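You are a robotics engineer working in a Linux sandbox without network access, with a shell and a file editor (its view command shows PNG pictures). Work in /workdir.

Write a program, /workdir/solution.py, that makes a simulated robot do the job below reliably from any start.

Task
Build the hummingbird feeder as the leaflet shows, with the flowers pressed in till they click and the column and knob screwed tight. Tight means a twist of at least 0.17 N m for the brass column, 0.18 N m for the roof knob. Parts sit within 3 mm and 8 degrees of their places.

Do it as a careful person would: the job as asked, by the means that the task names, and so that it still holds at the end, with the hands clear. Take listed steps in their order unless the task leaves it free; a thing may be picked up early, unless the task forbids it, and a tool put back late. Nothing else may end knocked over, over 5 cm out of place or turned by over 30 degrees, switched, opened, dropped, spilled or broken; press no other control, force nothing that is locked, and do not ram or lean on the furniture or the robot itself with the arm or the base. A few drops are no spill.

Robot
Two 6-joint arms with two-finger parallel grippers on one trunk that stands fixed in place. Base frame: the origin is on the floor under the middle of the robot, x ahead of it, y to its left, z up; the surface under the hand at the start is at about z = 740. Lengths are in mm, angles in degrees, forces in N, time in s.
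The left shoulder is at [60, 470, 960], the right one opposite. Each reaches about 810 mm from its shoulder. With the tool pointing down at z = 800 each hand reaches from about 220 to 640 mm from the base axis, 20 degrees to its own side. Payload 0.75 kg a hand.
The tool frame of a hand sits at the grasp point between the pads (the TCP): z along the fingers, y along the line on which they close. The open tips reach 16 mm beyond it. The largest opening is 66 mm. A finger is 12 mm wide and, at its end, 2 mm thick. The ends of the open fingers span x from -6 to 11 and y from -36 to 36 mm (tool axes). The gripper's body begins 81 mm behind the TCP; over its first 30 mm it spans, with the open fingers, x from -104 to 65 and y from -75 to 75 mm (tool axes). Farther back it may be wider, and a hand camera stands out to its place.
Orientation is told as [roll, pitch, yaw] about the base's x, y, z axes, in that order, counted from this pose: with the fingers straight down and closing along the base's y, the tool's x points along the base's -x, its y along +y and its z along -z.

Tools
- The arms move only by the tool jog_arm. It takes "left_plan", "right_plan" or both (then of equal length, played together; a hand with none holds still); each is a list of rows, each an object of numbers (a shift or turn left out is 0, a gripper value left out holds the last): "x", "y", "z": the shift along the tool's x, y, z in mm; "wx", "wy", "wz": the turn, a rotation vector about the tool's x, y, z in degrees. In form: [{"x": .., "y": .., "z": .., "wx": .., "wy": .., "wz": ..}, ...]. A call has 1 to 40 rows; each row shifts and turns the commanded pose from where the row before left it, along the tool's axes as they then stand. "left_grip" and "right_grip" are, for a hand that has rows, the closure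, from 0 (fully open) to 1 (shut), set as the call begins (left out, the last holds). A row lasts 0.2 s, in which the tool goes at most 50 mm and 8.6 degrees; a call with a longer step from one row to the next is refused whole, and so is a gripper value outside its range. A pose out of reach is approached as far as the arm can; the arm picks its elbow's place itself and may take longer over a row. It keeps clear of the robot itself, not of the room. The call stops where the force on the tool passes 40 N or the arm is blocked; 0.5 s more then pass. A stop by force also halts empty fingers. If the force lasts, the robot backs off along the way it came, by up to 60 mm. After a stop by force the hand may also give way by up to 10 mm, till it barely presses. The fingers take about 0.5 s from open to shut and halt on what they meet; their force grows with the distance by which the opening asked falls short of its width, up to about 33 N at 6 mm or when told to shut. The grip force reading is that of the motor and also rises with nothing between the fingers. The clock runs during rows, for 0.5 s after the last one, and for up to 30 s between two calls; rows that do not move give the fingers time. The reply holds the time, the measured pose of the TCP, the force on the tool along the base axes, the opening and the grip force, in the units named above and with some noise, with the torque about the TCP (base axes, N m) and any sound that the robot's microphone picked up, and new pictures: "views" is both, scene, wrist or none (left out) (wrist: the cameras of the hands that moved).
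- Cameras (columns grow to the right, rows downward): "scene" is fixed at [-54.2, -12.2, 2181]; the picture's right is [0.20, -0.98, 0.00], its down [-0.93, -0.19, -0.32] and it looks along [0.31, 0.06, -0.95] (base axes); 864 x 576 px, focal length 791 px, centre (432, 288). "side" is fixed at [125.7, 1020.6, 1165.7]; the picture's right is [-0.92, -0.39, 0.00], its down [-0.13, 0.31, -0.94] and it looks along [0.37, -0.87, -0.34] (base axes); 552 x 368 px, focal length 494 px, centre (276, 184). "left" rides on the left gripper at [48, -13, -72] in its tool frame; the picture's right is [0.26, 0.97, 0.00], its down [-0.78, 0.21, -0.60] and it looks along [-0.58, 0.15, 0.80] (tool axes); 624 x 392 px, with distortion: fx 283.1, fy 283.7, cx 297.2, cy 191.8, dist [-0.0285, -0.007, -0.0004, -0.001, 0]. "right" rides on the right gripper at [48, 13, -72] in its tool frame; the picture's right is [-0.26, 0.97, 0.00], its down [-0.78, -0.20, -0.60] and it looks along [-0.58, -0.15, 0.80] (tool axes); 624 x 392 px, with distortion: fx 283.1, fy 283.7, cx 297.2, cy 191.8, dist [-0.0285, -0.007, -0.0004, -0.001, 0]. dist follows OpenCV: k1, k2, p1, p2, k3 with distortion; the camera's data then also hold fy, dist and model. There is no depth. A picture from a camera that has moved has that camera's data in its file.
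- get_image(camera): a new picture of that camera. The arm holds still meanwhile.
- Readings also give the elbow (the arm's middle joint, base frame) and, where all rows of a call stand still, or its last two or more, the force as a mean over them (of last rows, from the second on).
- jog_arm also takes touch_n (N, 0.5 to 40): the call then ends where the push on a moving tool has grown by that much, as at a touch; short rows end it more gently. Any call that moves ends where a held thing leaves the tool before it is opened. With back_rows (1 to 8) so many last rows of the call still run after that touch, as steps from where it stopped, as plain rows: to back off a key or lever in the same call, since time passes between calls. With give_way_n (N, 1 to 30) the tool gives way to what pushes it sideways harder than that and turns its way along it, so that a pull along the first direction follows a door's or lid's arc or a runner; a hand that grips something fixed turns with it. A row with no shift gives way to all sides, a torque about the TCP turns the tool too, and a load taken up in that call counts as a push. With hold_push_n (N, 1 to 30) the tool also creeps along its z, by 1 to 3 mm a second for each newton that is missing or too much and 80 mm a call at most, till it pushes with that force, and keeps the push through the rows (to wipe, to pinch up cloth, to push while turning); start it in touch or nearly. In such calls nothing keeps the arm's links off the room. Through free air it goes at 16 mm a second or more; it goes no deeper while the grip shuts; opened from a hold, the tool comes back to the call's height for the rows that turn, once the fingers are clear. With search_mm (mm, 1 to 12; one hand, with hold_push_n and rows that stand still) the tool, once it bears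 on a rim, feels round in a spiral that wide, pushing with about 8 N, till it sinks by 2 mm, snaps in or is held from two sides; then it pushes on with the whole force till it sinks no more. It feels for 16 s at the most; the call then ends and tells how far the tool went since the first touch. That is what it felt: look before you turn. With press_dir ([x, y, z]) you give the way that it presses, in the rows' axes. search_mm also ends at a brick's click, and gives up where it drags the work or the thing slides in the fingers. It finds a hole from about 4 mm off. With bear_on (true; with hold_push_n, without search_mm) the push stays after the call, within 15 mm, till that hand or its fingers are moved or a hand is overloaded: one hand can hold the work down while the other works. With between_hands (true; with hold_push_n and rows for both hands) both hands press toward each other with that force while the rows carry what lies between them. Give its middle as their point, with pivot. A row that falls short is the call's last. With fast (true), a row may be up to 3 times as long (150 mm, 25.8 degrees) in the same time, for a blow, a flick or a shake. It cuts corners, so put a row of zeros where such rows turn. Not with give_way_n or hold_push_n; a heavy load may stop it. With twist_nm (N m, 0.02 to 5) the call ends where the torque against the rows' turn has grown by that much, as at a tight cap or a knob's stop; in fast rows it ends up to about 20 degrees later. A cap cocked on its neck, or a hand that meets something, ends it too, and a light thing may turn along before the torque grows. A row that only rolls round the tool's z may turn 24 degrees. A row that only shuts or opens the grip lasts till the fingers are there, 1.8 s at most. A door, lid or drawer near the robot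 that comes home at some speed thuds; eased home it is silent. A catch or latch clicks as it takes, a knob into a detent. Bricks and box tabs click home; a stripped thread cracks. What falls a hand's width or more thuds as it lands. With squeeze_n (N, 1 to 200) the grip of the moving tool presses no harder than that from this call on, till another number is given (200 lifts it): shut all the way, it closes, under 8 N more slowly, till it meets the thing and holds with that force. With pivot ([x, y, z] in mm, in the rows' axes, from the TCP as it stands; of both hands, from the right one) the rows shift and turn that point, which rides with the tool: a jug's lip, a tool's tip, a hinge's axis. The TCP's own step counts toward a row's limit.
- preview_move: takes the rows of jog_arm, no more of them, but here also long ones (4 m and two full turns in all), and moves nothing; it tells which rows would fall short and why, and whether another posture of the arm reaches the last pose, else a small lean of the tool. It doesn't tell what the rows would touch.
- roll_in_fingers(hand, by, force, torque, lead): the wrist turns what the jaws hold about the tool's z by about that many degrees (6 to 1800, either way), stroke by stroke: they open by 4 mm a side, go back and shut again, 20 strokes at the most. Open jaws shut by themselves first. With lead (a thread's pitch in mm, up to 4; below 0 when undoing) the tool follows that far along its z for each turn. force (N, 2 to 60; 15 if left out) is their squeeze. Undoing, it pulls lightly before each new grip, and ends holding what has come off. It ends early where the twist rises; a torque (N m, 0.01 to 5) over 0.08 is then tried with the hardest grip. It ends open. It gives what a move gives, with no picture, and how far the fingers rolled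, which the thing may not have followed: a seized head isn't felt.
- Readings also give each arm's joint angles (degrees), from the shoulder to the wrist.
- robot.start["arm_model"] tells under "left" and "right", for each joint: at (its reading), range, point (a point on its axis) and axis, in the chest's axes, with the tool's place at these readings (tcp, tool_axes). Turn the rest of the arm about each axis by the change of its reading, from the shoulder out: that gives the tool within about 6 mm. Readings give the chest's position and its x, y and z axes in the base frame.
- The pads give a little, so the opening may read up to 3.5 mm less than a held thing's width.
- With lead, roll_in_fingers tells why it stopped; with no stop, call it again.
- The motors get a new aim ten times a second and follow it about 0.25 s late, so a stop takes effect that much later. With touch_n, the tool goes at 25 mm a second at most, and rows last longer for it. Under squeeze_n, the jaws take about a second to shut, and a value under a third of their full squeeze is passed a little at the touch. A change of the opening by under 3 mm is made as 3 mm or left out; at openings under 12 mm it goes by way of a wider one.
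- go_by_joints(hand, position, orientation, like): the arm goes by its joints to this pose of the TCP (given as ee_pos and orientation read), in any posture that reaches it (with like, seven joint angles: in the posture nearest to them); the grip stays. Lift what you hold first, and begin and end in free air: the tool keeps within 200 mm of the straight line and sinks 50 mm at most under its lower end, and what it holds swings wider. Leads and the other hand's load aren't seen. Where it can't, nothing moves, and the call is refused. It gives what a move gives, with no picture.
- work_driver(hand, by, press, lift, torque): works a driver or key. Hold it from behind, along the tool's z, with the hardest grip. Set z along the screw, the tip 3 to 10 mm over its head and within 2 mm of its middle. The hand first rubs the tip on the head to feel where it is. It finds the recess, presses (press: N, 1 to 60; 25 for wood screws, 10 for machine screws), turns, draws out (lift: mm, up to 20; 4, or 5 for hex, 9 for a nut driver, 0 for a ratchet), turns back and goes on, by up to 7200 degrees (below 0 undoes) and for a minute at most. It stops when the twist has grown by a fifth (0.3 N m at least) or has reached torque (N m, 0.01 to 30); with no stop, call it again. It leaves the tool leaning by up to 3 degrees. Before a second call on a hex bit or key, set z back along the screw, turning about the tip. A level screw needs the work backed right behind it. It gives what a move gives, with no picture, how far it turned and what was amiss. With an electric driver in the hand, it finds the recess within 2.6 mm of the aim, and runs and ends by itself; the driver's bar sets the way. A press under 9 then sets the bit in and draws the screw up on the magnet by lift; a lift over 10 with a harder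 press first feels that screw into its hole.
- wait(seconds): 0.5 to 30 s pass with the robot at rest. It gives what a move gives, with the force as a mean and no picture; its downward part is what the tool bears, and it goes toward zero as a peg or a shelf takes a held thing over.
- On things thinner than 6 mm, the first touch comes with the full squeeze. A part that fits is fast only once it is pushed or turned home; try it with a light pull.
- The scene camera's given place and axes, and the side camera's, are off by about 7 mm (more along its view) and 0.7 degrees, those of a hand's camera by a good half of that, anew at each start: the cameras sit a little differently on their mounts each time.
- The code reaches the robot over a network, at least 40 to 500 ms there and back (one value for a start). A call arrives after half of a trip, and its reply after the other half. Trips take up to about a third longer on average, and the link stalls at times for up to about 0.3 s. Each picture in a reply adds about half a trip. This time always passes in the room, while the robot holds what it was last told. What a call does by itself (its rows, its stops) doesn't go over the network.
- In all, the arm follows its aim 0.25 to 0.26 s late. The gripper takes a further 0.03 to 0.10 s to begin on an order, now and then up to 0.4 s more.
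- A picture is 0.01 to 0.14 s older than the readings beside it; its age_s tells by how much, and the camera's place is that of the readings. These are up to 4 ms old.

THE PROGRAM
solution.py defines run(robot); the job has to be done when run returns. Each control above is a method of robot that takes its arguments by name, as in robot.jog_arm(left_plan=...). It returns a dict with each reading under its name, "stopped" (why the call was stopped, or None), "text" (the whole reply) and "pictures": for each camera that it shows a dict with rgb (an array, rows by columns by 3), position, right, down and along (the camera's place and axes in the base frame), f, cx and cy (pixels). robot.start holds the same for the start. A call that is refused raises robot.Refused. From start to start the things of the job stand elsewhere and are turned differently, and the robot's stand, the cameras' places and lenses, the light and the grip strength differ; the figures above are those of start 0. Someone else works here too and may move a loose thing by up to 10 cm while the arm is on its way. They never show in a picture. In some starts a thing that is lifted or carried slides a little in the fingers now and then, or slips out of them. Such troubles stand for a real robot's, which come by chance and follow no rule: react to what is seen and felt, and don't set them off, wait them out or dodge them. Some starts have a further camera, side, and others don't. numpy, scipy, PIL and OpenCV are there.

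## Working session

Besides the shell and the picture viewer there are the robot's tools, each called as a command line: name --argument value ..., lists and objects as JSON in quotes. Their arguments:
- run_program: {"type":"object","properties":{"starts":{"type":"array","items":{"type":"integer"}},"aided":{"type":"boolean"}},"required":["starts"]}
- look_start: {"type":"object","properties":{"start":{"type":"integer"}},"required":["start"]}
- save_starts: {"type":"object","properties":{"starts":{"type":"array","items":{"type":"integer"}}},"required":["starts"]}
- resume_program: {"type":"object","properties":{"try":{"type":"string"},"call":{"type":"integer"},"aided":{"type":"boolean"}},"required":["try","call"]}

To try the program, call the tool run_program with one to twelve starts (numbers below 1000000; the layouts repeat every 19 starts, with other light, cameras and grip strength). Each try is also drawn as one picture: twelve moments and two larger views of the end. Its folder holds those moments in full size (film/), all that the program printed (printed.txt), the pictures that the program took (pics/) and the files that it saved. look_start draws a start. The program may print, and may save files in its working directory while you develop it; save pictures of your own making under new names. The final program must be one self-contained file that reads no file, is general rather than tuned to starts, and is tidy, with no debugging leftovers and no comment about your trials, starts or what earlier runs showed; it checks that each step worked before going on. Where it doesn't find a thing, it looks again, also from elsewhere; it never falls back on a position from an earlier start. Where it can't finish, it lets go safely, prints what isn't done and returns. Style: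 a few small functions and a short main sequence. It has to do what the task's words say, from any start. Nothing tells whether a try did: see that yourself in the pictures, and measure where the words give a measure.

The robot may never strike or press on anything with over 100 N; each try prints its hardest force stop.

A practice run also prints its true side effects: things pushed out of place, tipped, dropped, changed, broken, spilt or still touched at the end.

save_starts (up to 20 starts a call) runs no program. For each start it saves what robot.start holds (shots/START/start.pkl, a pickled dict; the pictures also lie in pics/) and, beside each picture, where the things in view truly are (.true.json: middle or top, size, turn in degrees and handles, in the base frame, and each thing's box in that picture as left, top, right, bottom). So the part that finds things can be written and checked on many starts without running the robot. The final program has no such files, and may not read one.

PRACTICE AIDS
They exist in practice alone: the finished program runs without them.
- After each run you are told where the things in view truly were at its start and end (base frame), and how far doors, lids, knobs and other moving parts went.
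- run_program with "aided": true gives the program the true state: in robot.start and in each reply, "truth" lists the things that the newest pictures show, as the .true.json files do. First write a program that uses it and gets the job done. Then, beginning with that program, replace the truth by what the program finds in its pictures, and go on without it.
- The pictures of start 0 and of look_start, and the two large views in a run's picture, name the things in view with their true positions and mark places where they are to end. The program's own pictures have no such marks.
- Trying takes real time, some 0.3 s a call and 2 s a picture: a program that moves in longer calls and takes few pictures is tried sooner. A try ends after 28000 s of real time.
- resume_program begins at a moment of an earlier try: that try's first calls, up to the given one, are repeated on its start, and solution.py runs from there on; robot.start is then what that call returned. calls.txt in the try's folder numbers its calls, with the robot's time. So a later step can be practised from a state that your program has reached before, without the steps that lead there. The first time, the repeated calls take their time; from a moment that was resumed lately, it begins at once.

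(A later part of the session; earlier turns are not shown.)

View /workdir/v/sc0.png

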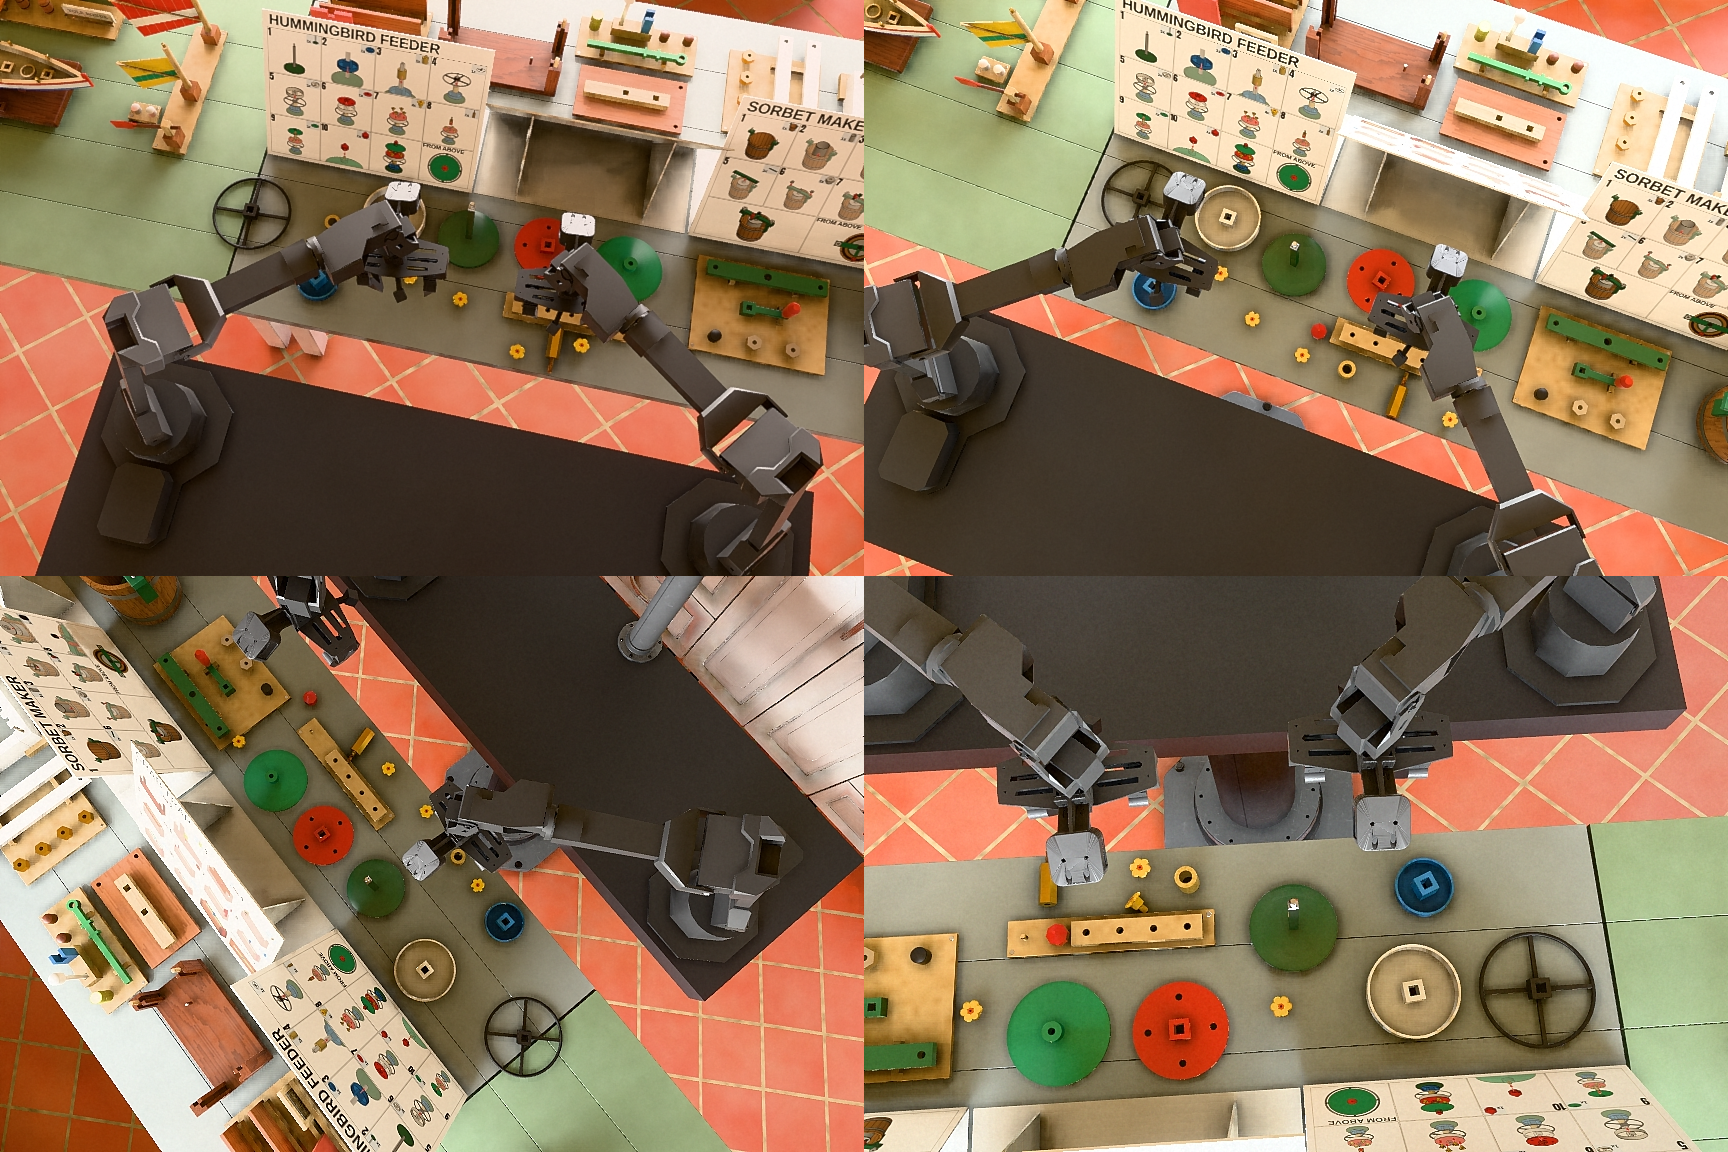

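View /workdir/v/sc4.png

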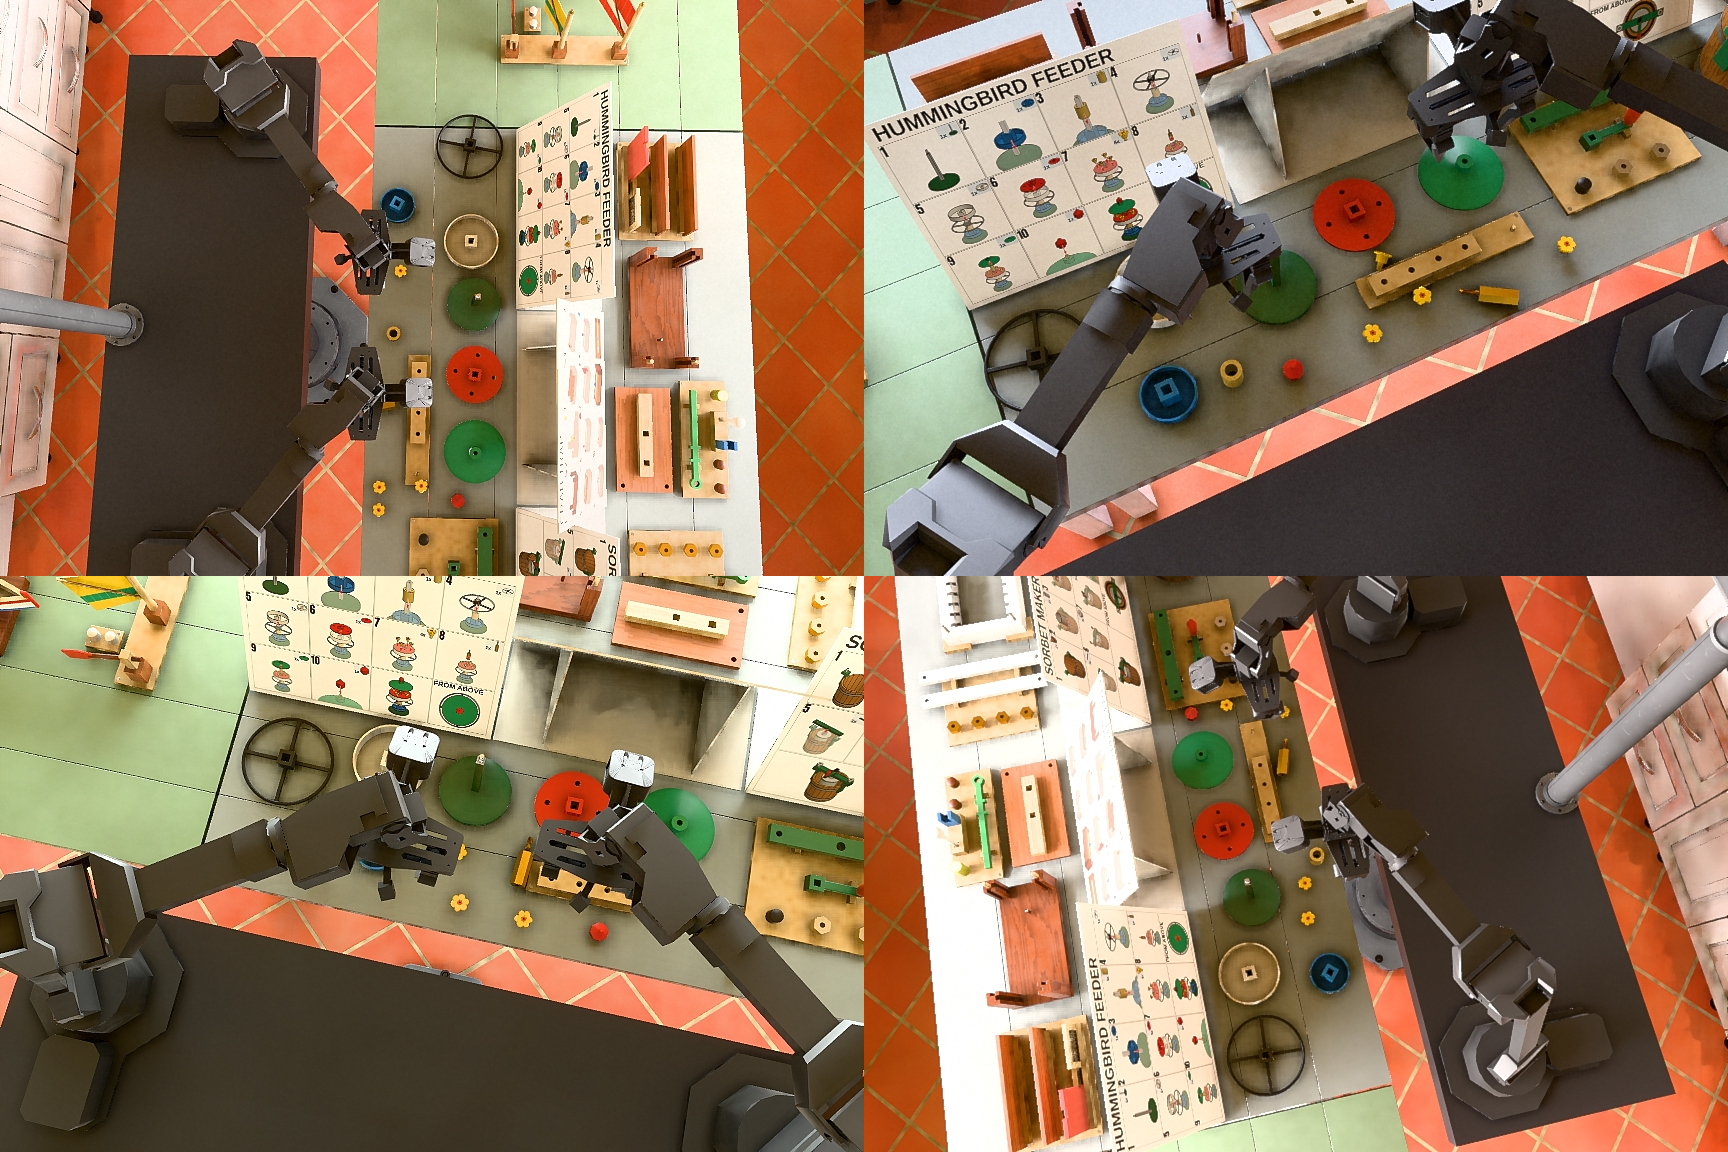

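look_start --start 2

```text
clock: 0.0
left_ee_pos: [338.3, 103.4, 982.0]
left_orientation: [0.6, 0.5, 0.0]
left_wrist_force: [1.0, 0.4, 0.2]
left_moment: [0.0, 0.01, 0.02]
left_width: 65.9
left_finger_force: 0.0
left_joint angles: [52.8, 21.5, 0.0, 75.3, 0.1, 84.0, 52.7]
left_elbow: [159.9, 337.9, 1217.1]
right_ee_pos: [336.0, -249.5, 1088.6]
right_orientation: [-0.4, 0.5, 0.1]
right_wrist_force: [0.0, -0.1, -0.4]
right_moment: [-0.01, 0.03, 0.0]
right_width: 65.9
right_finger_force: 0.1
right_joint angles: [38.6, -0.5, 0.0, 85.2, 0.0, 96.1, 38.5]
right_elbow: [104.1, -434.0, 1261.0]
chest position: [0.0, 0.1, 959.9]
chest axes: [[1.0, 0.0, 0.0], [0.0, 1.0, 0.0], [0.0, 0.0, 1.0]]
pictures: runs/002_start2/pics/000_scene.png, runs/002_start2/pics/000_right.png, runs/002_start2/pics/000_left.png, runs/002_start2/pics/000_side.png
```

View /workdir/v/sc8.png

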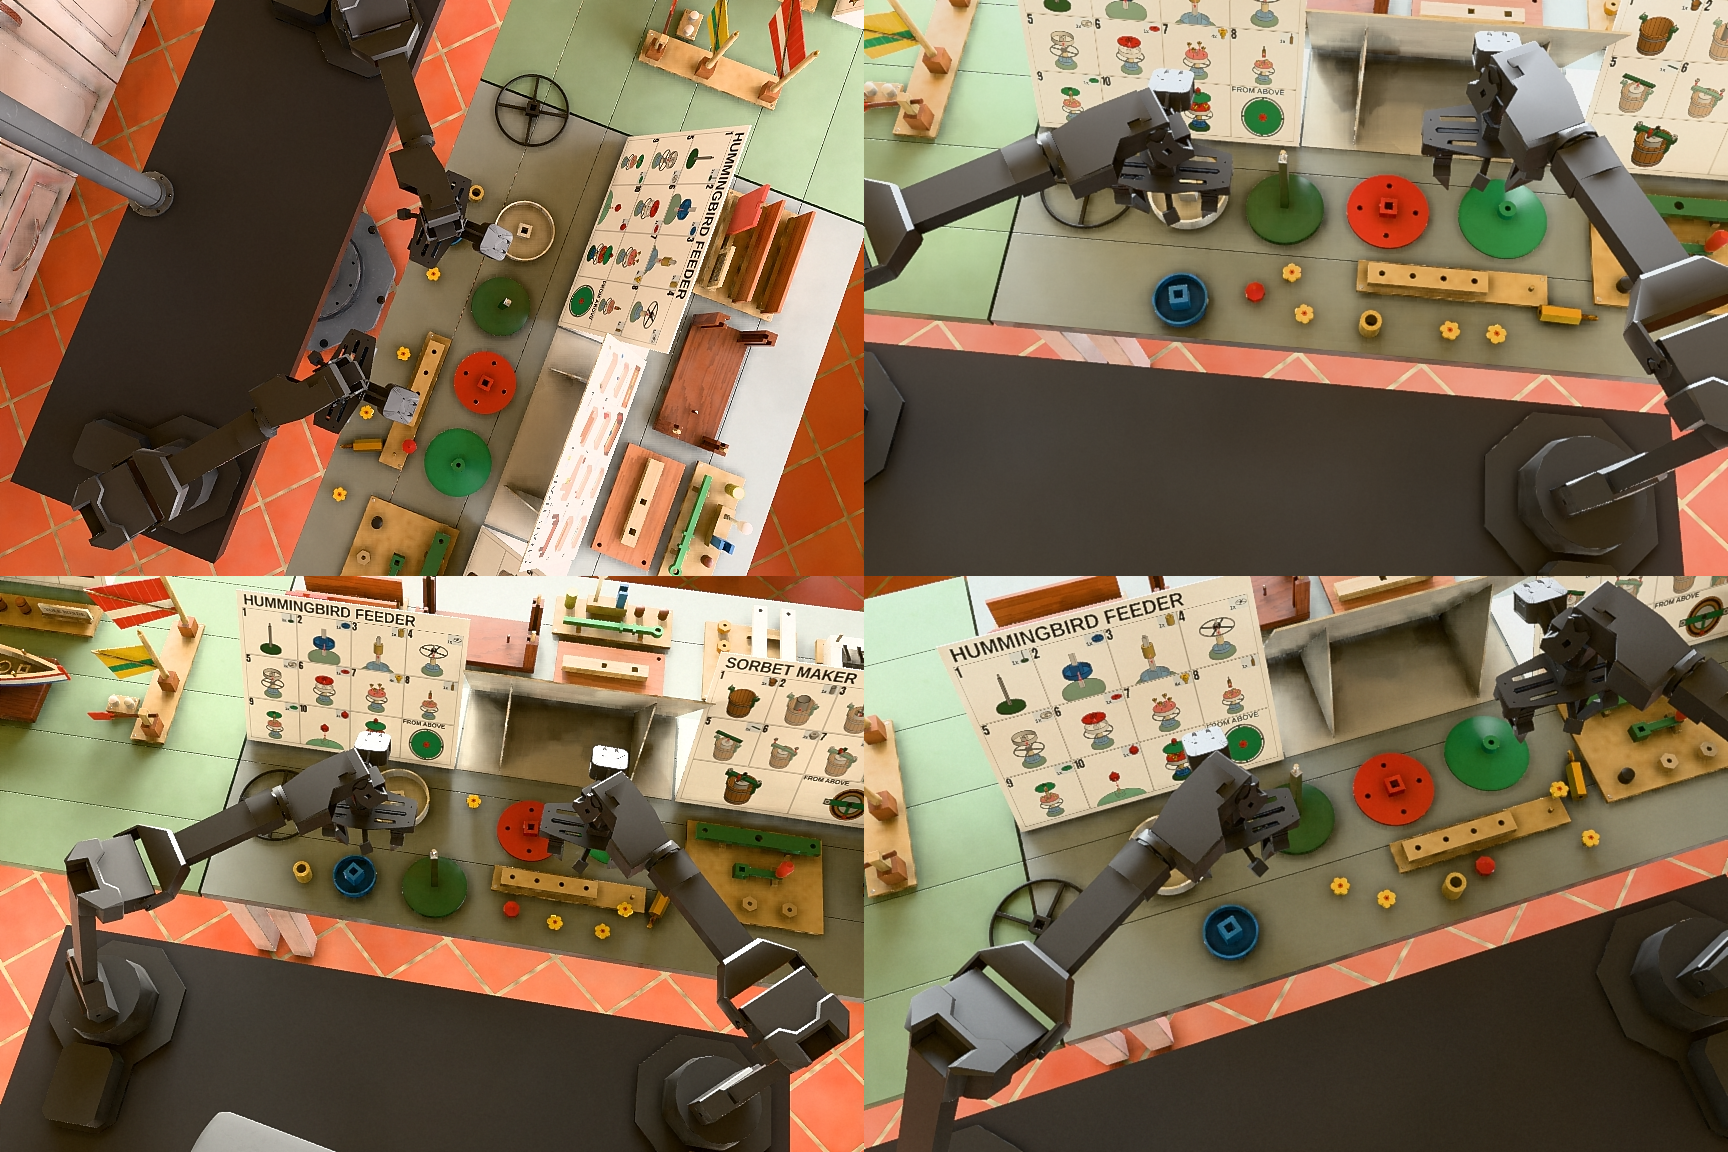

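View /workdir/v/sc12.png

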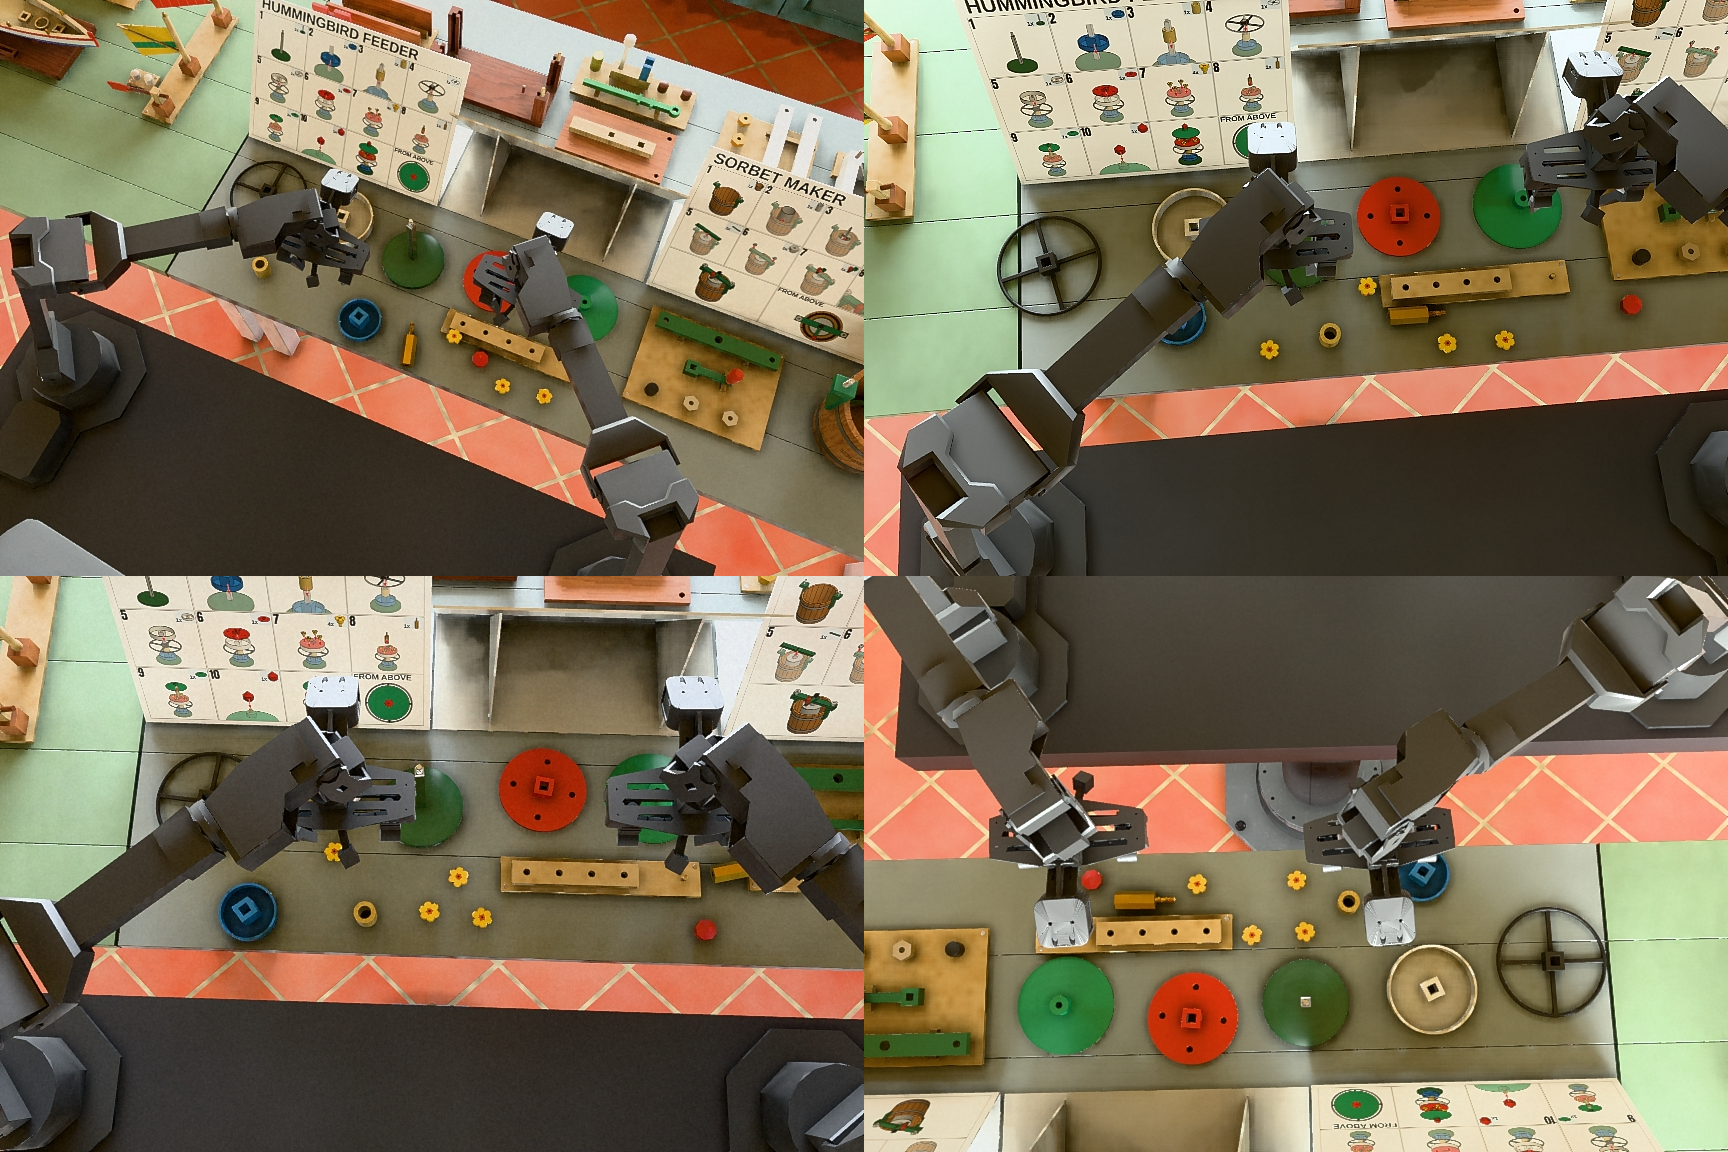

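```bash
cd /workdir; python3 -c "
from PIL import Image
import pickle
i=Image.open('shots/5/pics/000_scene.png').crop((0,10,370,320)); i.resize((1480,1240),Image.LANCZOS).save('v/leaf.png')
for s in range(19):
    d=pickle.load(open(f'shots/{s}/start.pkl','rb'))
    c=d['pictures']['scene'];e=d['pictures']['side'];l=d['pictures']['left']
    print(s,c['position'],c['along'],c['f'],'| side',e['position'],e['f'],'|',l['f'],l['cx'],l['cy'],l['rgb'].shape,d['left_ee_pos'],d['right_ee_pos'],d['left_orientation'], d['arm_model']['left']['point'][1])
"
```

```text
0 [ -54.2  -12.2 2181. ] [ 0.3143  0.0629 -0.9473] 791.3 | side [ 125.7 1020.6 1165.7] 494.0 | 283.1 297.2 191.8 (392, 624, 3) [332.9, 121.1, 1011.2] [332.1, -123.3, 1010.4] [0.5, 0.4, -0.1] [60.0, 470.0, 0.0]
1 [ 148.5  -93.5 2200.5] [ 0.1686  0.0637 -0.9836] 791.3 | side [  58.9 -863.5 1186.5] 505.5 | 283.1 297.2 191.8 (392, 624, 3) [319.3, 154.4, 1068.1] [359.3, -214.0, 1015.8] [0.5, 0.4, 0.0] [60.0, 470.0, 0.0]
2 [ 499.   205.  1888.3] [-0.087  -0.1096 -0.9902] 551.4 | side [ 142.2  969.6 1215.5] 421.3 | 283.1 297.2 191.8 (392, 624, 3) [338.3, 103.4, 982.0] [336.0, -249.5, 1088.6] [0.6, 0.5, 0.0] [60.0, 470.0, 0.0]
3 [ 631.7   50.3 1808.6] [-0.2675  0.0189 -0.9634] 789.4 | side [ -37.9 1172.6 1244.5] 505.5 | 283.1 297.2 191.8 (392, 624, 3) [328.1, 134.2, 1039.5] [325.4, -139.8, 1004.4] [0.6, 0.4, -0.1] [60.0, 470.0, 0.0]
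4 [ 454.5  -94.2 2201.9] [-0.0028  0.1332 -0.9911] 658.1 | side [  29.9  900.9 1171.4] 484.3 | 283.1 297.2 191.8 (392, 624, 3) [333.3, 119.6, 990.8] [332.6, -122.5, 1042.5] [0.6, 0.5, -0.1] [60.0, 470.0, 0.0]
5 [-1.1000e+00  1.2650e+02  1.8166e+03] [ 0.3676 -0.1699 -0.9143] 791.3 | side [ 189.2  854.1 1263.2] 440.3 | 283.1 297.2 191.8 (392, 624, 3) [347.9, 64.8, 1001.9] [375.4, -254.9, 1079.9] [0.6, 0.3, 0.0] [60.0, 470.0, 0.0]
6 [ 135.3    3.4 1848. ] [ 0.1983  0.0457 -0.9791] 697.9 | side [ 224.   862.6 1211. ] 446.6 | 283.1 297.2 191.8 (392, 624, 3) [279.1, 79.3, 1062.5] [323.7, -143.8, 1028.1] [0.7, 0.3, -0.1] [60.0, 470.0, 0.0]
7 [ 430.5  353.9 2165.8] [-0.0532 -0.241  -0.9691] 688.8 | side [  58.7  874.8 1245.7] 470.1 | 283.1 297.2 191.8 (392, 624, 3) [279.8, 78.0, 1063.1] [347.1, -233.2, 1027.0] [0.6, 0.4, -0.1] [60.0, 470.0, 0.0]
8 [ 405.3  -73.1 2231.2] [-0.0316  0.0825 -0.9961] 725.0 | side [ 222.1  971.3 1197.7] 412.6 | 283.1 297.2 191.8 (392, 624, 3) [339.0, 104.3, 1036.0] [310.4, -170.1, 1069.8] [0.7, 0.4, 0.0] [60.0, 470.0, 0.0]
9 [ -59.1 -147.7 1788.4] [ 0.3785  0.0354 -0.9249] 762.4 | side [ -17.3 -961.8 1183.5] 495.6 | 283.1 297.2 191.8 (392, 624, 3) [351.1, 44.3, 960.0] [391.0, -320.7, 1010.3] [0.7, 0.4, -0.1] [60.0, 470.0, 0.0]
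10 [-132.1  -86.3 2103.8] [ 0.3791  0.0684 -0.9228] 791.3 | side [ 264.7  870.5 1200.3] 455.3 | 283.1 297.2 191.8 (392, 624, 3) [340.1, 97.7, 1020.7] [350.0, -229.8, 1049.3] [0.7, 0.6, -0.1] [60.0, 470.0, 0.0]
11 [ -12.2   83.2 1836.3] [ 0.3635 -0.1158 -0.9244] 791.3 | side [ 137.8  820.6 1318.5] 401.1 | 283.1 297.2 191.8 (392, 624, 3) [351.4, 40.1, 959.5] [368.0, -352.3, 1043.2] [0.7, 0.5, -0.2] [60.0, 470.0, 0.0]
12 [ -52.2 -235.1 2118.7] [ 0.351   0.1497 -0.9243] 791.3 | side [  76.1 -848.6 1097.4] 505.5 | 283.1 297.2 191.8 (392, 624, 3) [332.3, 122.1, 999.5] [375.0, -184.4, 1016.9] [0.5, 0.5, -0.1] [60.0, 470.0, 0.0]
13 [ 104.7   99.9 1861.1] [ 0.2233 -0.0231 -0.9745] 776.1 | side [ 197.   977.3 1133. ] 446.0 | 283.1 297.2 191.8 (392, 624, 3) [338.9, 102.1, 1042.2] [394.7, -228.9, 1035.0] [0.7, 0.5, -0.1] [60.0, 470.0, 0.0]
14 [ 117.3   -9.8 1829.7] [ 0.2422  0.0084 -0.9702] 791.3 | side [ 138.5  816.3 1237.2] 445.4 | 283.1 297.2 191.8 (392, 624, 3) [343.8, 84.3, 1040.7] [342.8, -239.8, 1057.8] [0.6, 0.5, 0.0] [60.0, 470.0, 0.0]
15 [ 522.5  -49.3 1875. ] [-0.1646  0.0058 -0.9863] 791.3 | side [ 225.3  844.  1247.7] 456.6 | 283.1 297.2 191.8 (392, 624, 3) [352.9, 30.7, 999.5] [348.3, -278.0, 1025.5] [0.8, 0.5, 0.0] [60.0, 470.0, 0.0]
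16 [-115.9  312.1 2141.9] [ 0.3111 -0.241  -0.9193] 791.3 | side [  19.4  865.7 1315.4] 447.7 | 283.1 297.2 191.8 (392, 624, 3) [285.7, 50.1, 1055.1] [361.9, -298.4, 1029.1] [0.7, 0.3, 0.0] [60.0, 470.0, 0.0]
17 [   7.  -120.8 1821.1] [ 0.3326  0.032  -0.9425] 717.7 | side [  89.1 -979.3 1091.2] 474.2 | 283.1 297.2 191.8 (392, 624, 3) [284.0, 60.4, 1044.0] [455.8, -388.9, 1006.6] [0.6, 0.3, -0.1] [60.0, 470.0, 0.0]
18 [ 590.8  128.7 2230.6] [-0.1741 -0.0793 -0.9815] 791.3 | side [  -83.2 -1144.1  1393.1] 505.5 | 283.1 297.2 191.8 (392, 624, 3) [337.7, 107.1, 1044.6] [271.3, -103.0, 1073.6] [0.6, 0.5, 0.0] [60.0, 470.0, 0.0]
```

View /workdir/v/leaf.png

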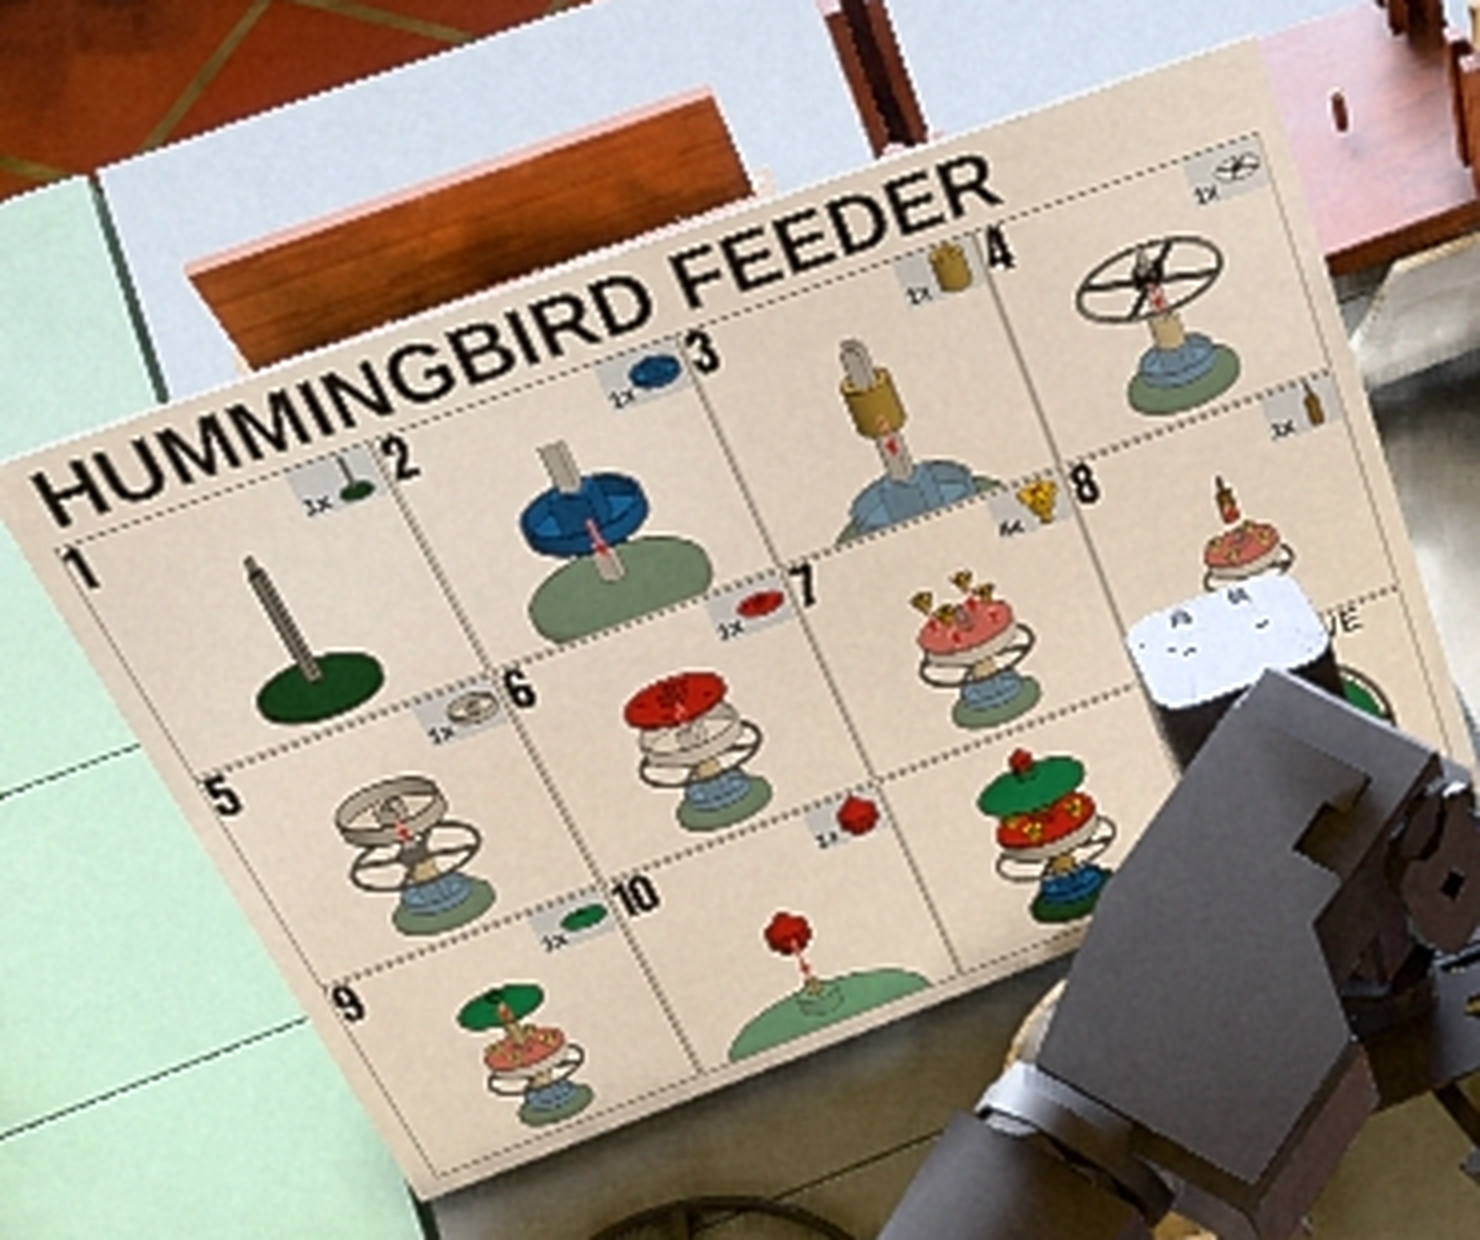

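```bash
cd /workdir; cat > lib0.py <<'E'
import numpy as np, pickle, time, os
from scipy.spatial.transform import Rotation as Rot
R0=np.diag([-1.,1,-1])
def ori2R(o): return Rot.from_euler('xyz',o,degrees=True).as_matrix()@R0
def R2ori(R): return Rot.from_matrix(R@R0.T).as_euler('xyz',degrees=True)
def rows_between(p0,Ra,p1,Rb,step=45,ang=8,n=None):
    rv=Rot.from_matrix(Ra.T@Rb).as_rotvec(degrees=True)
    if n is None: n=max(1,int(np.ceil(max(np.linalg.norm(p1-p0)/step,np.linalg.norm(rv)/ang))))
    rows=[];R=Ra;d=(p1-p0)/n;dR=Rot.from_rotvec(rv/n,degrees=True).as_matrix()
    for i in range(n):
        t=R.T@d
        rows.append(dict(x=float(t[0]),y=float(t[1]),z=float(t[2]),wx=float(rv[0]/n),wy=float(rv[1]/n),wz=float(rv[2]/n)))
        R=R@dR
    return rows
class Dev:
    def __init__(s,robot):
        s.r=robot;s.last=robot.start;s.log=[];s.cmd={}
        for h in('left','right'): s.cmd[h]=s.pose(h)
        s.rec('start',robot.start)
    def rec(s,tag,rep):
        s.last={**s.last,**rep}
        s.log.append((tag,rep,{h:(c[0].copy(),c[1].copy()) for h,c in s.cmd.items()}))
    def save(s,n='log.pkl'): pickle.dump(s.log,open(n,'wb'))
    def pose(s,h): return np.array(s.last[h+'_ee_pos'],float),ori2R(s.last[h+'_orientation'])
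    def go(s,h,p,R,tag='',step=45,ang=8,**kw):
        p=np.array(p,float)
        if np.shape(R)==(3,): R=ori2R(R)
        rows=rows_between(*s.cmd[h],p,R,step,ang)+[{}]*kw.pop('still',1)
        while rows:
            k=dict(kw)
            if len(rows)>40: k.pop('views',None)
            rep=s.r.jog_arm(**{h+'_plan':rows[:40]},**k);rows=rows[40:]
        s.cmd[h]=(p,R);s.rec(tag,rep)
        q,Q=s.pose(h)
        print(tag,h,'cmd',p.round(1),R2ori(R).round(1),'err',(q-p).round(1),Rot.from_matrix(Q@R.T).as_rotvec(degrees=True).round(1),'F',rep[h+'_wrist_force'],'w',rep[h+'_width'],rep['stopped'],'t',rep['clock'])
        return rep
def look_pose(h,target,direction,dist,roll=0):
    """tool pose so that camera looks at target along direction"""
    s=1 if h=='left' else -1
    c=np.array([48,-13*s,-72.]);a=np.array([-.58,.15*s,.8]);a/=np.linalg.norm(a)
    return c,a
E
cat > solution.py <<'E'
import sys,os,time
sys.path.insert(0,'/workdir')
print(os.getcwd())
from lib0 import *
def run(robot):
    d=Dev(robot)
    print([k for k in dir(robot) if not k.startswith('_')])
    T={}
    for t in robot.start['truth'] if isinstance(robot.start['truth'],list) else []:
        T.setdefault(t['name'],t)
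    print(type(robot.start['truth']), str(robot.start['truth'])[:500])
    t0=time.time()
    rep=d.go('left',[480,267,1000],[0,-25,0],'leaflet',views='wrist')
    print(rep['text']); print({k:v for k,v in rep.items() if k not in('pictures','text','truth')})
    d.go('left',[560,330,930],[0,-25,0],'leaflet',views='wrist')
    d.go('left',[560,200,930],[0,-25,0],'leaflet',views='wrist')
    d.go('left',[540,200,860],[0,-25,0],'leaflet',views='wrist')
    d.go('left',[530,194,810],[0,0,0],'basin',views='wrist')
    d.go('left',[490,305,810],[0,0,0],'spacer',views='wrist')
    d.go('left',[485,472,810],[0,0,0],'perch',views='wrist')
    d.go('left',[375,308,810],[0,0,0],'moat',views='wrist')
    d.go('left',[415,136,800],[0,0,0],'flower',views='wrist')
    d.go('left',[415,136,1000],[0,0,0],'up')
    d.go('left',[520,43,945],[0,0,0],'post',views='wrist')
    d.go('left',[400,300,1000],[0,0,0],'up')
    d.go('right',[535,-109,810],[0,0,0],'cover',views='wrist')
    d.go('right',[523,-267,810],[0,0,0],'roof',views='wrist')
    d.go('right',[421,-325,810],[0,0,0],'knob',views='wrist')
    d.go('right',[335,-154,800],[0,0,0],'column',views='wrist')
    print(time.time()-t0)
    d.save()
E
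```

```text
(no output)
```

run_program --starts '[0]' --aided true

```text
start 0: the program ran to its end; ended at 33 s after 16 calls; force stops 0; side effects: none; picture: runs/003_start0/film.png
truly, at the start (base frame, mm): feeder foot middle [535.0, 43.0, 824.0], turned -90.0 degrees; ant moat middle [390.0, 308.0, 757.0], turned -125.0 degrees; bamboo spacer middle [503.0, 305.0, 757.0], turned 70.0 degrees; perch ring middle [500.0, 472.0, 750.0], turned 92.0 degrees; nectar basin middle [546.0, 194.0, 754.0], turned -86.0 degrees; feeder cover middle [549.0, -109.0, 750.0], turned -86.0 degrees; feeder roof middle [538.0, -267.0, 757.0], turned -90.0 degrees; feeder flower middle [363.0, -202.0, 753.0], turned 90.0 degrees; feeder flower middle [428.0, 136.0, 753.0], turned 38.0 degrees; feeder flower middle [327.0, -88.0, 753.0], turned -63.0 degrees; feeder flower middle [404.0, 34.0, 753.0], turned -102.0 degrees; brass column middle [346.0, -154.0, 751.0], turned -180.0 degrees; roof knob middle [436.0, -325.0, 763.0], turned 165.0 degrees; shaft cap middle [435.0, -441.0, 758.0], turned -90.0 degrees; crab trap leaflet middle [731.0, -157.0, 873.0], turned 90.0 degrees
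truly, at the end (base frame, mm): feeder foot middle [535.0, 43.0, 824.0], turned -90.0 degrees; ant moat middle [390.0, 308.0, 757.0], turned -125.0 degrees; bamboo spacer middle [503.0, 305.0, 757.0], turned 70.0 degrees; perch ring middle [500.0, 472.0, 750.0], turned 92.0 degrees; nectar basin middle [546.0, 194.0, 754.0], turned -86.0 degrees; feeder cover middle [549.0, -109.0, 750.0], turned -86.0 degrees; feeder roof middle [538.0, -267.0, 757.0], turned -90.0 degrees; feeder flower middle [363.0, -202.0, 753.0], turned 90.0 degrees; feeder flower middle [428.0, 136.0, 753.0], turned 38.0 degrees; feeder flower middle [327.0, -88.0, 753.0], turned -63.0 degrees; feeder flower middle [404.0, 34.0, 753.0], turned -102.0 degrees; brass column middle [346.0, -154.0, 751.0], turned -180.0 degrees; roof knob middle [436.0, -325.0, 763.0], turned 165.0 degrees; shaft cap middle [435.0, -441.0, 758.0], turned -90.0 degrees; steel thumb nut middle [435.0, -511.0, 757.0], turned -90.0 degrees; crab trap leaflet middle [731.0, -157.0, 873.0], turned 90.0 degrees
 0.07], 'left_width': 65.9, 'left_finger_force': 0.1, 'left_joint angles': [31.5, 9.4, 0.0, 94.8, -14.6, 56.3, 37.3], 'left_elbow': [151.9, 413.9, 1246.1], 'right_ee_pos': [332.1, -123.3, 1010.2], 'right_orientation': [-0.5, 0.3, 0.0], 'right_wrist_force': [2.0, 2.2, 1.6], 'right_moment': [-0.13, 0.07, 0.01], 'right_width': 65.9, 'right_finger_force': 0.2, 'right_joint angles': [51.9, 16.8, 0.0, 77.1, 0.0, 86.8, 51.8], 'right_elbow': [149.0, -356.9, 1230.1], "left joints allow a turn about the tool's z of": [210.0, -130.0], 'chest position': [-0.1, 0.2, 960.2], 'chest axes': [[1.0, 0.0, 0.0], [0.0, 1.0, 0.0], [0.0, 0.0, 1.0]]}
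leaflet left cmd [560. 330. 930.] [  0. -25.   0.] err [-2.7 -1.1  3. ] [-0.5  0.4 -0.2] F [-5.5, 0.8, -0.6] w 65.9 None t 3.8
leaflet left cmd [560. 200. 930.] [  0. -25.   0.] err [ 0.2 -0.1  3.8] [-0.6  0.1 -0.2] F [-6.2, 4.7, -0.2] w 65.9 None t 5.7
leaflet left cmd [540. 200. 860.] [  0. -25.   0.] err [-1.3 -3.9  8.2] [-0.7 -0.3 -0. ] F [0.7, 0.0, 1.8] w 65.9 None t 7.3
basin left cmd [530. 194. 810.] [0. 0. 0.] err [-2.9 -2.2  4.4] [-0.5 -0.1 -0. ] F [-7.1, 4.4, -0.1] w 65.9 None t 9.3
spacer left cmd [490. 305. 810.] [0. 0. 0.] err [ -4.5  -2.3 -13.3] [ 0.   1.7 -0.1] F [5.4, -2.7, -2.1] w 65.9 None t 11.3
perch left cmd [485. 472. 810.] [0. 0. 0.] err [ -4.7  -6.1 -14.7] [-0.9  1.8 -0.1] F [6.6, 0.2, -3.0] w 65.9 None t 13.4
moat left cmd [375. 308. 810.] [0. 0. 0.] err [-3.9 -2.7 -9.7] [-0.1  1.2  0.1] F [4.5, -2.2, -3.3] w 65.9 None t 15.6
flower left cmd [415. 136. 800.] [0. 0. 0.] err [ 1.  -1.6  2.1] [-0.6 -0.1 -0. ] F [-5.2, 5.0, 1.4] w 65.9 None t 17.6
up left cmd [ 415.  136. 1000.] [0. 0. 0.] err [ -0.2  -2.  -17.7] [ 0.9  1.4 -0.2] F [0.1, -0.5, -3.1] w 65.9 None t 19.8
post left cmd [520.  43. 945.] [0. 0. 0.] err [-45.8  37.4  15.6] [ 0.4  0.8 -0.3] F [1.3, -1.4, 0.0] w 65.9 None t 21.4
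up left cmd [ 400.  300. 1000.] [0. 0. 0.] err [-42.5  37.5  12.1] [ 0.1  1.5 -0. ] F [0.3, -0.8, -3.6] w 65.9 None t 24.4
cover right cmd [ 535. -109.  810.] [0. 0. 0.] err [-0.8  2.7  0.1] [-0.2  0.5  0.1] F [-9.7, -7.2, 0.9] w 65.9 None t 26.9
roof right cmd [ 523. -267.  810.] [0. 0. 0.] err [ -5.1   2.8 -14.6] [-0.4  1.9  0.3] F [7.6, 3.8, -4.0] w 65.9 None t 29.0
knob right cmd [ 421. -325.  810.] [0. 0. 0.] err [-3.7  3.4 -8.2] [-0.1  1.4  0.3] F [5.1, 2.4, -2.3] w 65.9 None t 30.8
column right cmd [ 335. -154.  800.] [0. 0. 0.] err [ 1.1 -1.1  3.1] [ 0.4 -0.1  0.1] F [-3.7, -4.3, 1.2] w 65.9 None t 33.0
29.635414838790894
```

```bash
cd /workdir; ls -R runs/003_start0; head -c 2500 runs/003_start0/printed.txt; cat runs/003_start0/calls.txt; python3 -c "
import pickle
L=pickle.load(open('runs/003_start0/log.pkl','rb'))
print(L[10][1]['text'])
"
```

```text
runs/003_start0:
calls.txt
film
film.png
log.pkl
pics
printed.txt
solution.py

runs/003_start0/film:
00_0s.png
01_6s.png
02_6s.png
03_11s.png
04_11s.png
05_18s.png
06_18s.png
07_24s.png
08_24s.png
09_31s.png
10_31s.png
11_33s.png

runs/003_start0/pics:
000_left.json
000_left.png
000_right.json
000_right.png
000_scene.json
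000_scene.png
000_side.json
000_side.png
001_left.json
001_left.png
002_left.json
002_left.png
003_left.json
003_left.png
005_left.json
005_left.png
006_left.json
006_left.png
007_left.json
007_left.png
009_left.json
009_left.png
010_left.json
010_left.png
011_left.json
011_left.png
014_left.json
014_left.png
017_right.json
017_right.png
018_right.json
018_right.png
019_right.json
019_right.png
021_right.json
021_right.png
/workdir/runs/003_start0
['Refused', 'start']
<class 'list'> [{'name': 'feeder foot', 'centre': [535.0, 43.0, 824.0], 'size': [120.0, 120.0, 169.0], 'yaw': -90.0, 'tilt': 0, 'foot_top_z': [740.0, 909.0]}, {'name': 'ant moat', 'centre': [390.0, 308.0, 757.0], 'size': [80.0, 80.0, 34.0], 'yaw': -125.0, 'tilt': 0, 'foot_top_z': [740.0, 774.0]}, {'name': 'bamboo spacer', 'centre': [503.0, 305.0, 757.0], 'size': [30.0, 30.0, 34.0], 'yaw': 70.0, 'tilt': 0, 'foot_top_z': [740.0, 774.0]}, {'name': 'perch ring', 'centre': [500.0, 472.0, 750.0], 'size': [156.0, 156
leaflet left cmd [ 480.  267. 1000.] [  0. -25.   0.] err [ -0.1  -4.9 -10.5] [ 0.1  1.4 -0.2] F [5.4, -5.0, 0.0] w 65.9 None t 1.9
clock: 1.9
left_ee_pos: [479.9, 262.1, 989.5]
left_orientation: [0.1, -23.6, -0.2]
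left_wrist_force: [5.4, -5.0, 0.0]
left_moment: [0.04, 0.16, 0.07]
left_width: 65.9
left_finger_force: 0.1
left_joint angles: [31.5, 9.4, 0.0, 94.8, -14.6, 56.3, 37.3]
left_elbow: [151.9, 413.9, 1246.1]
right_ee_pos: [332.1, -123.3, 1010.2]
right_orientation: [-0.5, 0.3, 0.0]
right_wrist_force: [2.0, 2.2, 1.6]
right_moment: [-0.13, 0.07, 0.01]
right_width: 65.9
right_finger_force: 0.2
right_joint angles: [51.9, 16.8, 0.0, 77.1, 0.0, 86.8, 51.8]
right_elbow: [149.0, -356.9, 1230.1]
left joints allow a turn about the tool's z of: [210.0, -130.0]
chest position: [-0.1, 0.2, 960.2]
chest axes: [[1.0, 0.0, 0.0], [0.0, 1.0, 0.0], [0.0, 0.0, 1.0]]
{'stopped': None, 'clock': 1.9, 'left_ee_pos': [479.9, 262.1, 989.5], 'left_orientation': [0.1, -23.6, -0.2], 'left_wrist_force': [5.4, -5.0, 0.0], 'left_moment': [0.04, 0.16, 0.07], 'left_width': 65.9, 'left_finger_force': 0.1, 'left_joint angles': [31.5, 9.4, 0.0, 94.8, -14.6, 56.3, 37.3], 'left_elbow': [151.9, 413.9, 1246.1], 'right_ee_pos': [332.1, -123.3, 1010.2], 'right_orientation': [-0.5, 0.3, 0.0], 'right_wrist_force': [2.0, 2.2, 1.6], 'right_moment': [-0.13, 0.07, 0.01], 'right_width': 65.9, 'right_finger_force': 0.2, 'right_joint angles': [51.9, 16.8, 0.0, 77.1, 0.0, 86.8, 51.8], 'right_elbow': [149.0, -356.9, 1230.1], "left joints allow a turn about the tool's z of": [210.0, -130.0], 'chest position': [-0.1, 0.2, 960.2], 'chest axes': [[1.0, 0.0, 0.0], [0.0, 1.0, 0.0], [0.0, 0.0, 1.0]]}
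leaflet left cmd [560. 330. 930.] [  0. -25.   0.] err [-2.7 -1.1  3. ] [-0.5  0.4 -0.2] F [-5.5, 0.8, -0.6] w 65.9 None t 3.8
leaflet left cmd [560. 200. 930.] [  0. -25.   0.] err [ 0.2 -0.1  3.8] [-0.6  0.1 -0.2] F [-6.2, 4.7, -0.2] w 65.9 None t 5.7
leaflet le1 1.9 s jog_arm
2 3.8 s jog_arm
3 5.7 s jog_arm
4 7.3 s jog_arm
5 9.3 s jog_arm
6 11.3 s jog_arm
7 13.4 s jog_arm
8 15.6 s jog_arm
9 17.6 s jog_arm
10 19.8 s jog_arm
11 21.4 s jog_arm
12 24.4 s jog_arm
13 26.9 s jog_arm
14 29.0 s jog_arm
15 30.8 s jog_arm
16 33.0 s jog_arm
clock: 19.8
left_ee_pos: [414.8, 134.0, 982.3]
left_orientation: [0.9, 1.4, -0.2]
left_wrist_force: [0.1, -0.5, -3.1]
left_moment: [-0.13, -0.1, 0.01]
left_width: 65.9
left_finger_force: 0.0
left_joint angles: [43.3, 28.3, 0.0, 64.3, 0.3, 89.0, 43.1]
left_elbow: [202.1, 336.2, 1196.0]
right_ee_pos: [332.2, -123.5, 1010.5]
right_orientation: [-0.5, 0.3, 0.0]
right_wrist_force: [-0.6, -0.2, 0.2]
right_moment: [-0.03, -0.01, -0.01]
right_width: 65.9
right_finger_force: 0.0
right_joint angles: [51.8, 16.7, 0.0, 77.1, 0.0, 86.7, 51.8]
right_elbow: [149.0, -356.9, 1230.1]
left joints allow a turn about the tool's z of: [210.0, -130.0]
chest position: [-0.1, 0.2, 960.2]
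chest axes: [[1.0, 0.0, 0.0], [0.0, 1.0, 0.0], [0.0, 0.0, 1.0]]
```

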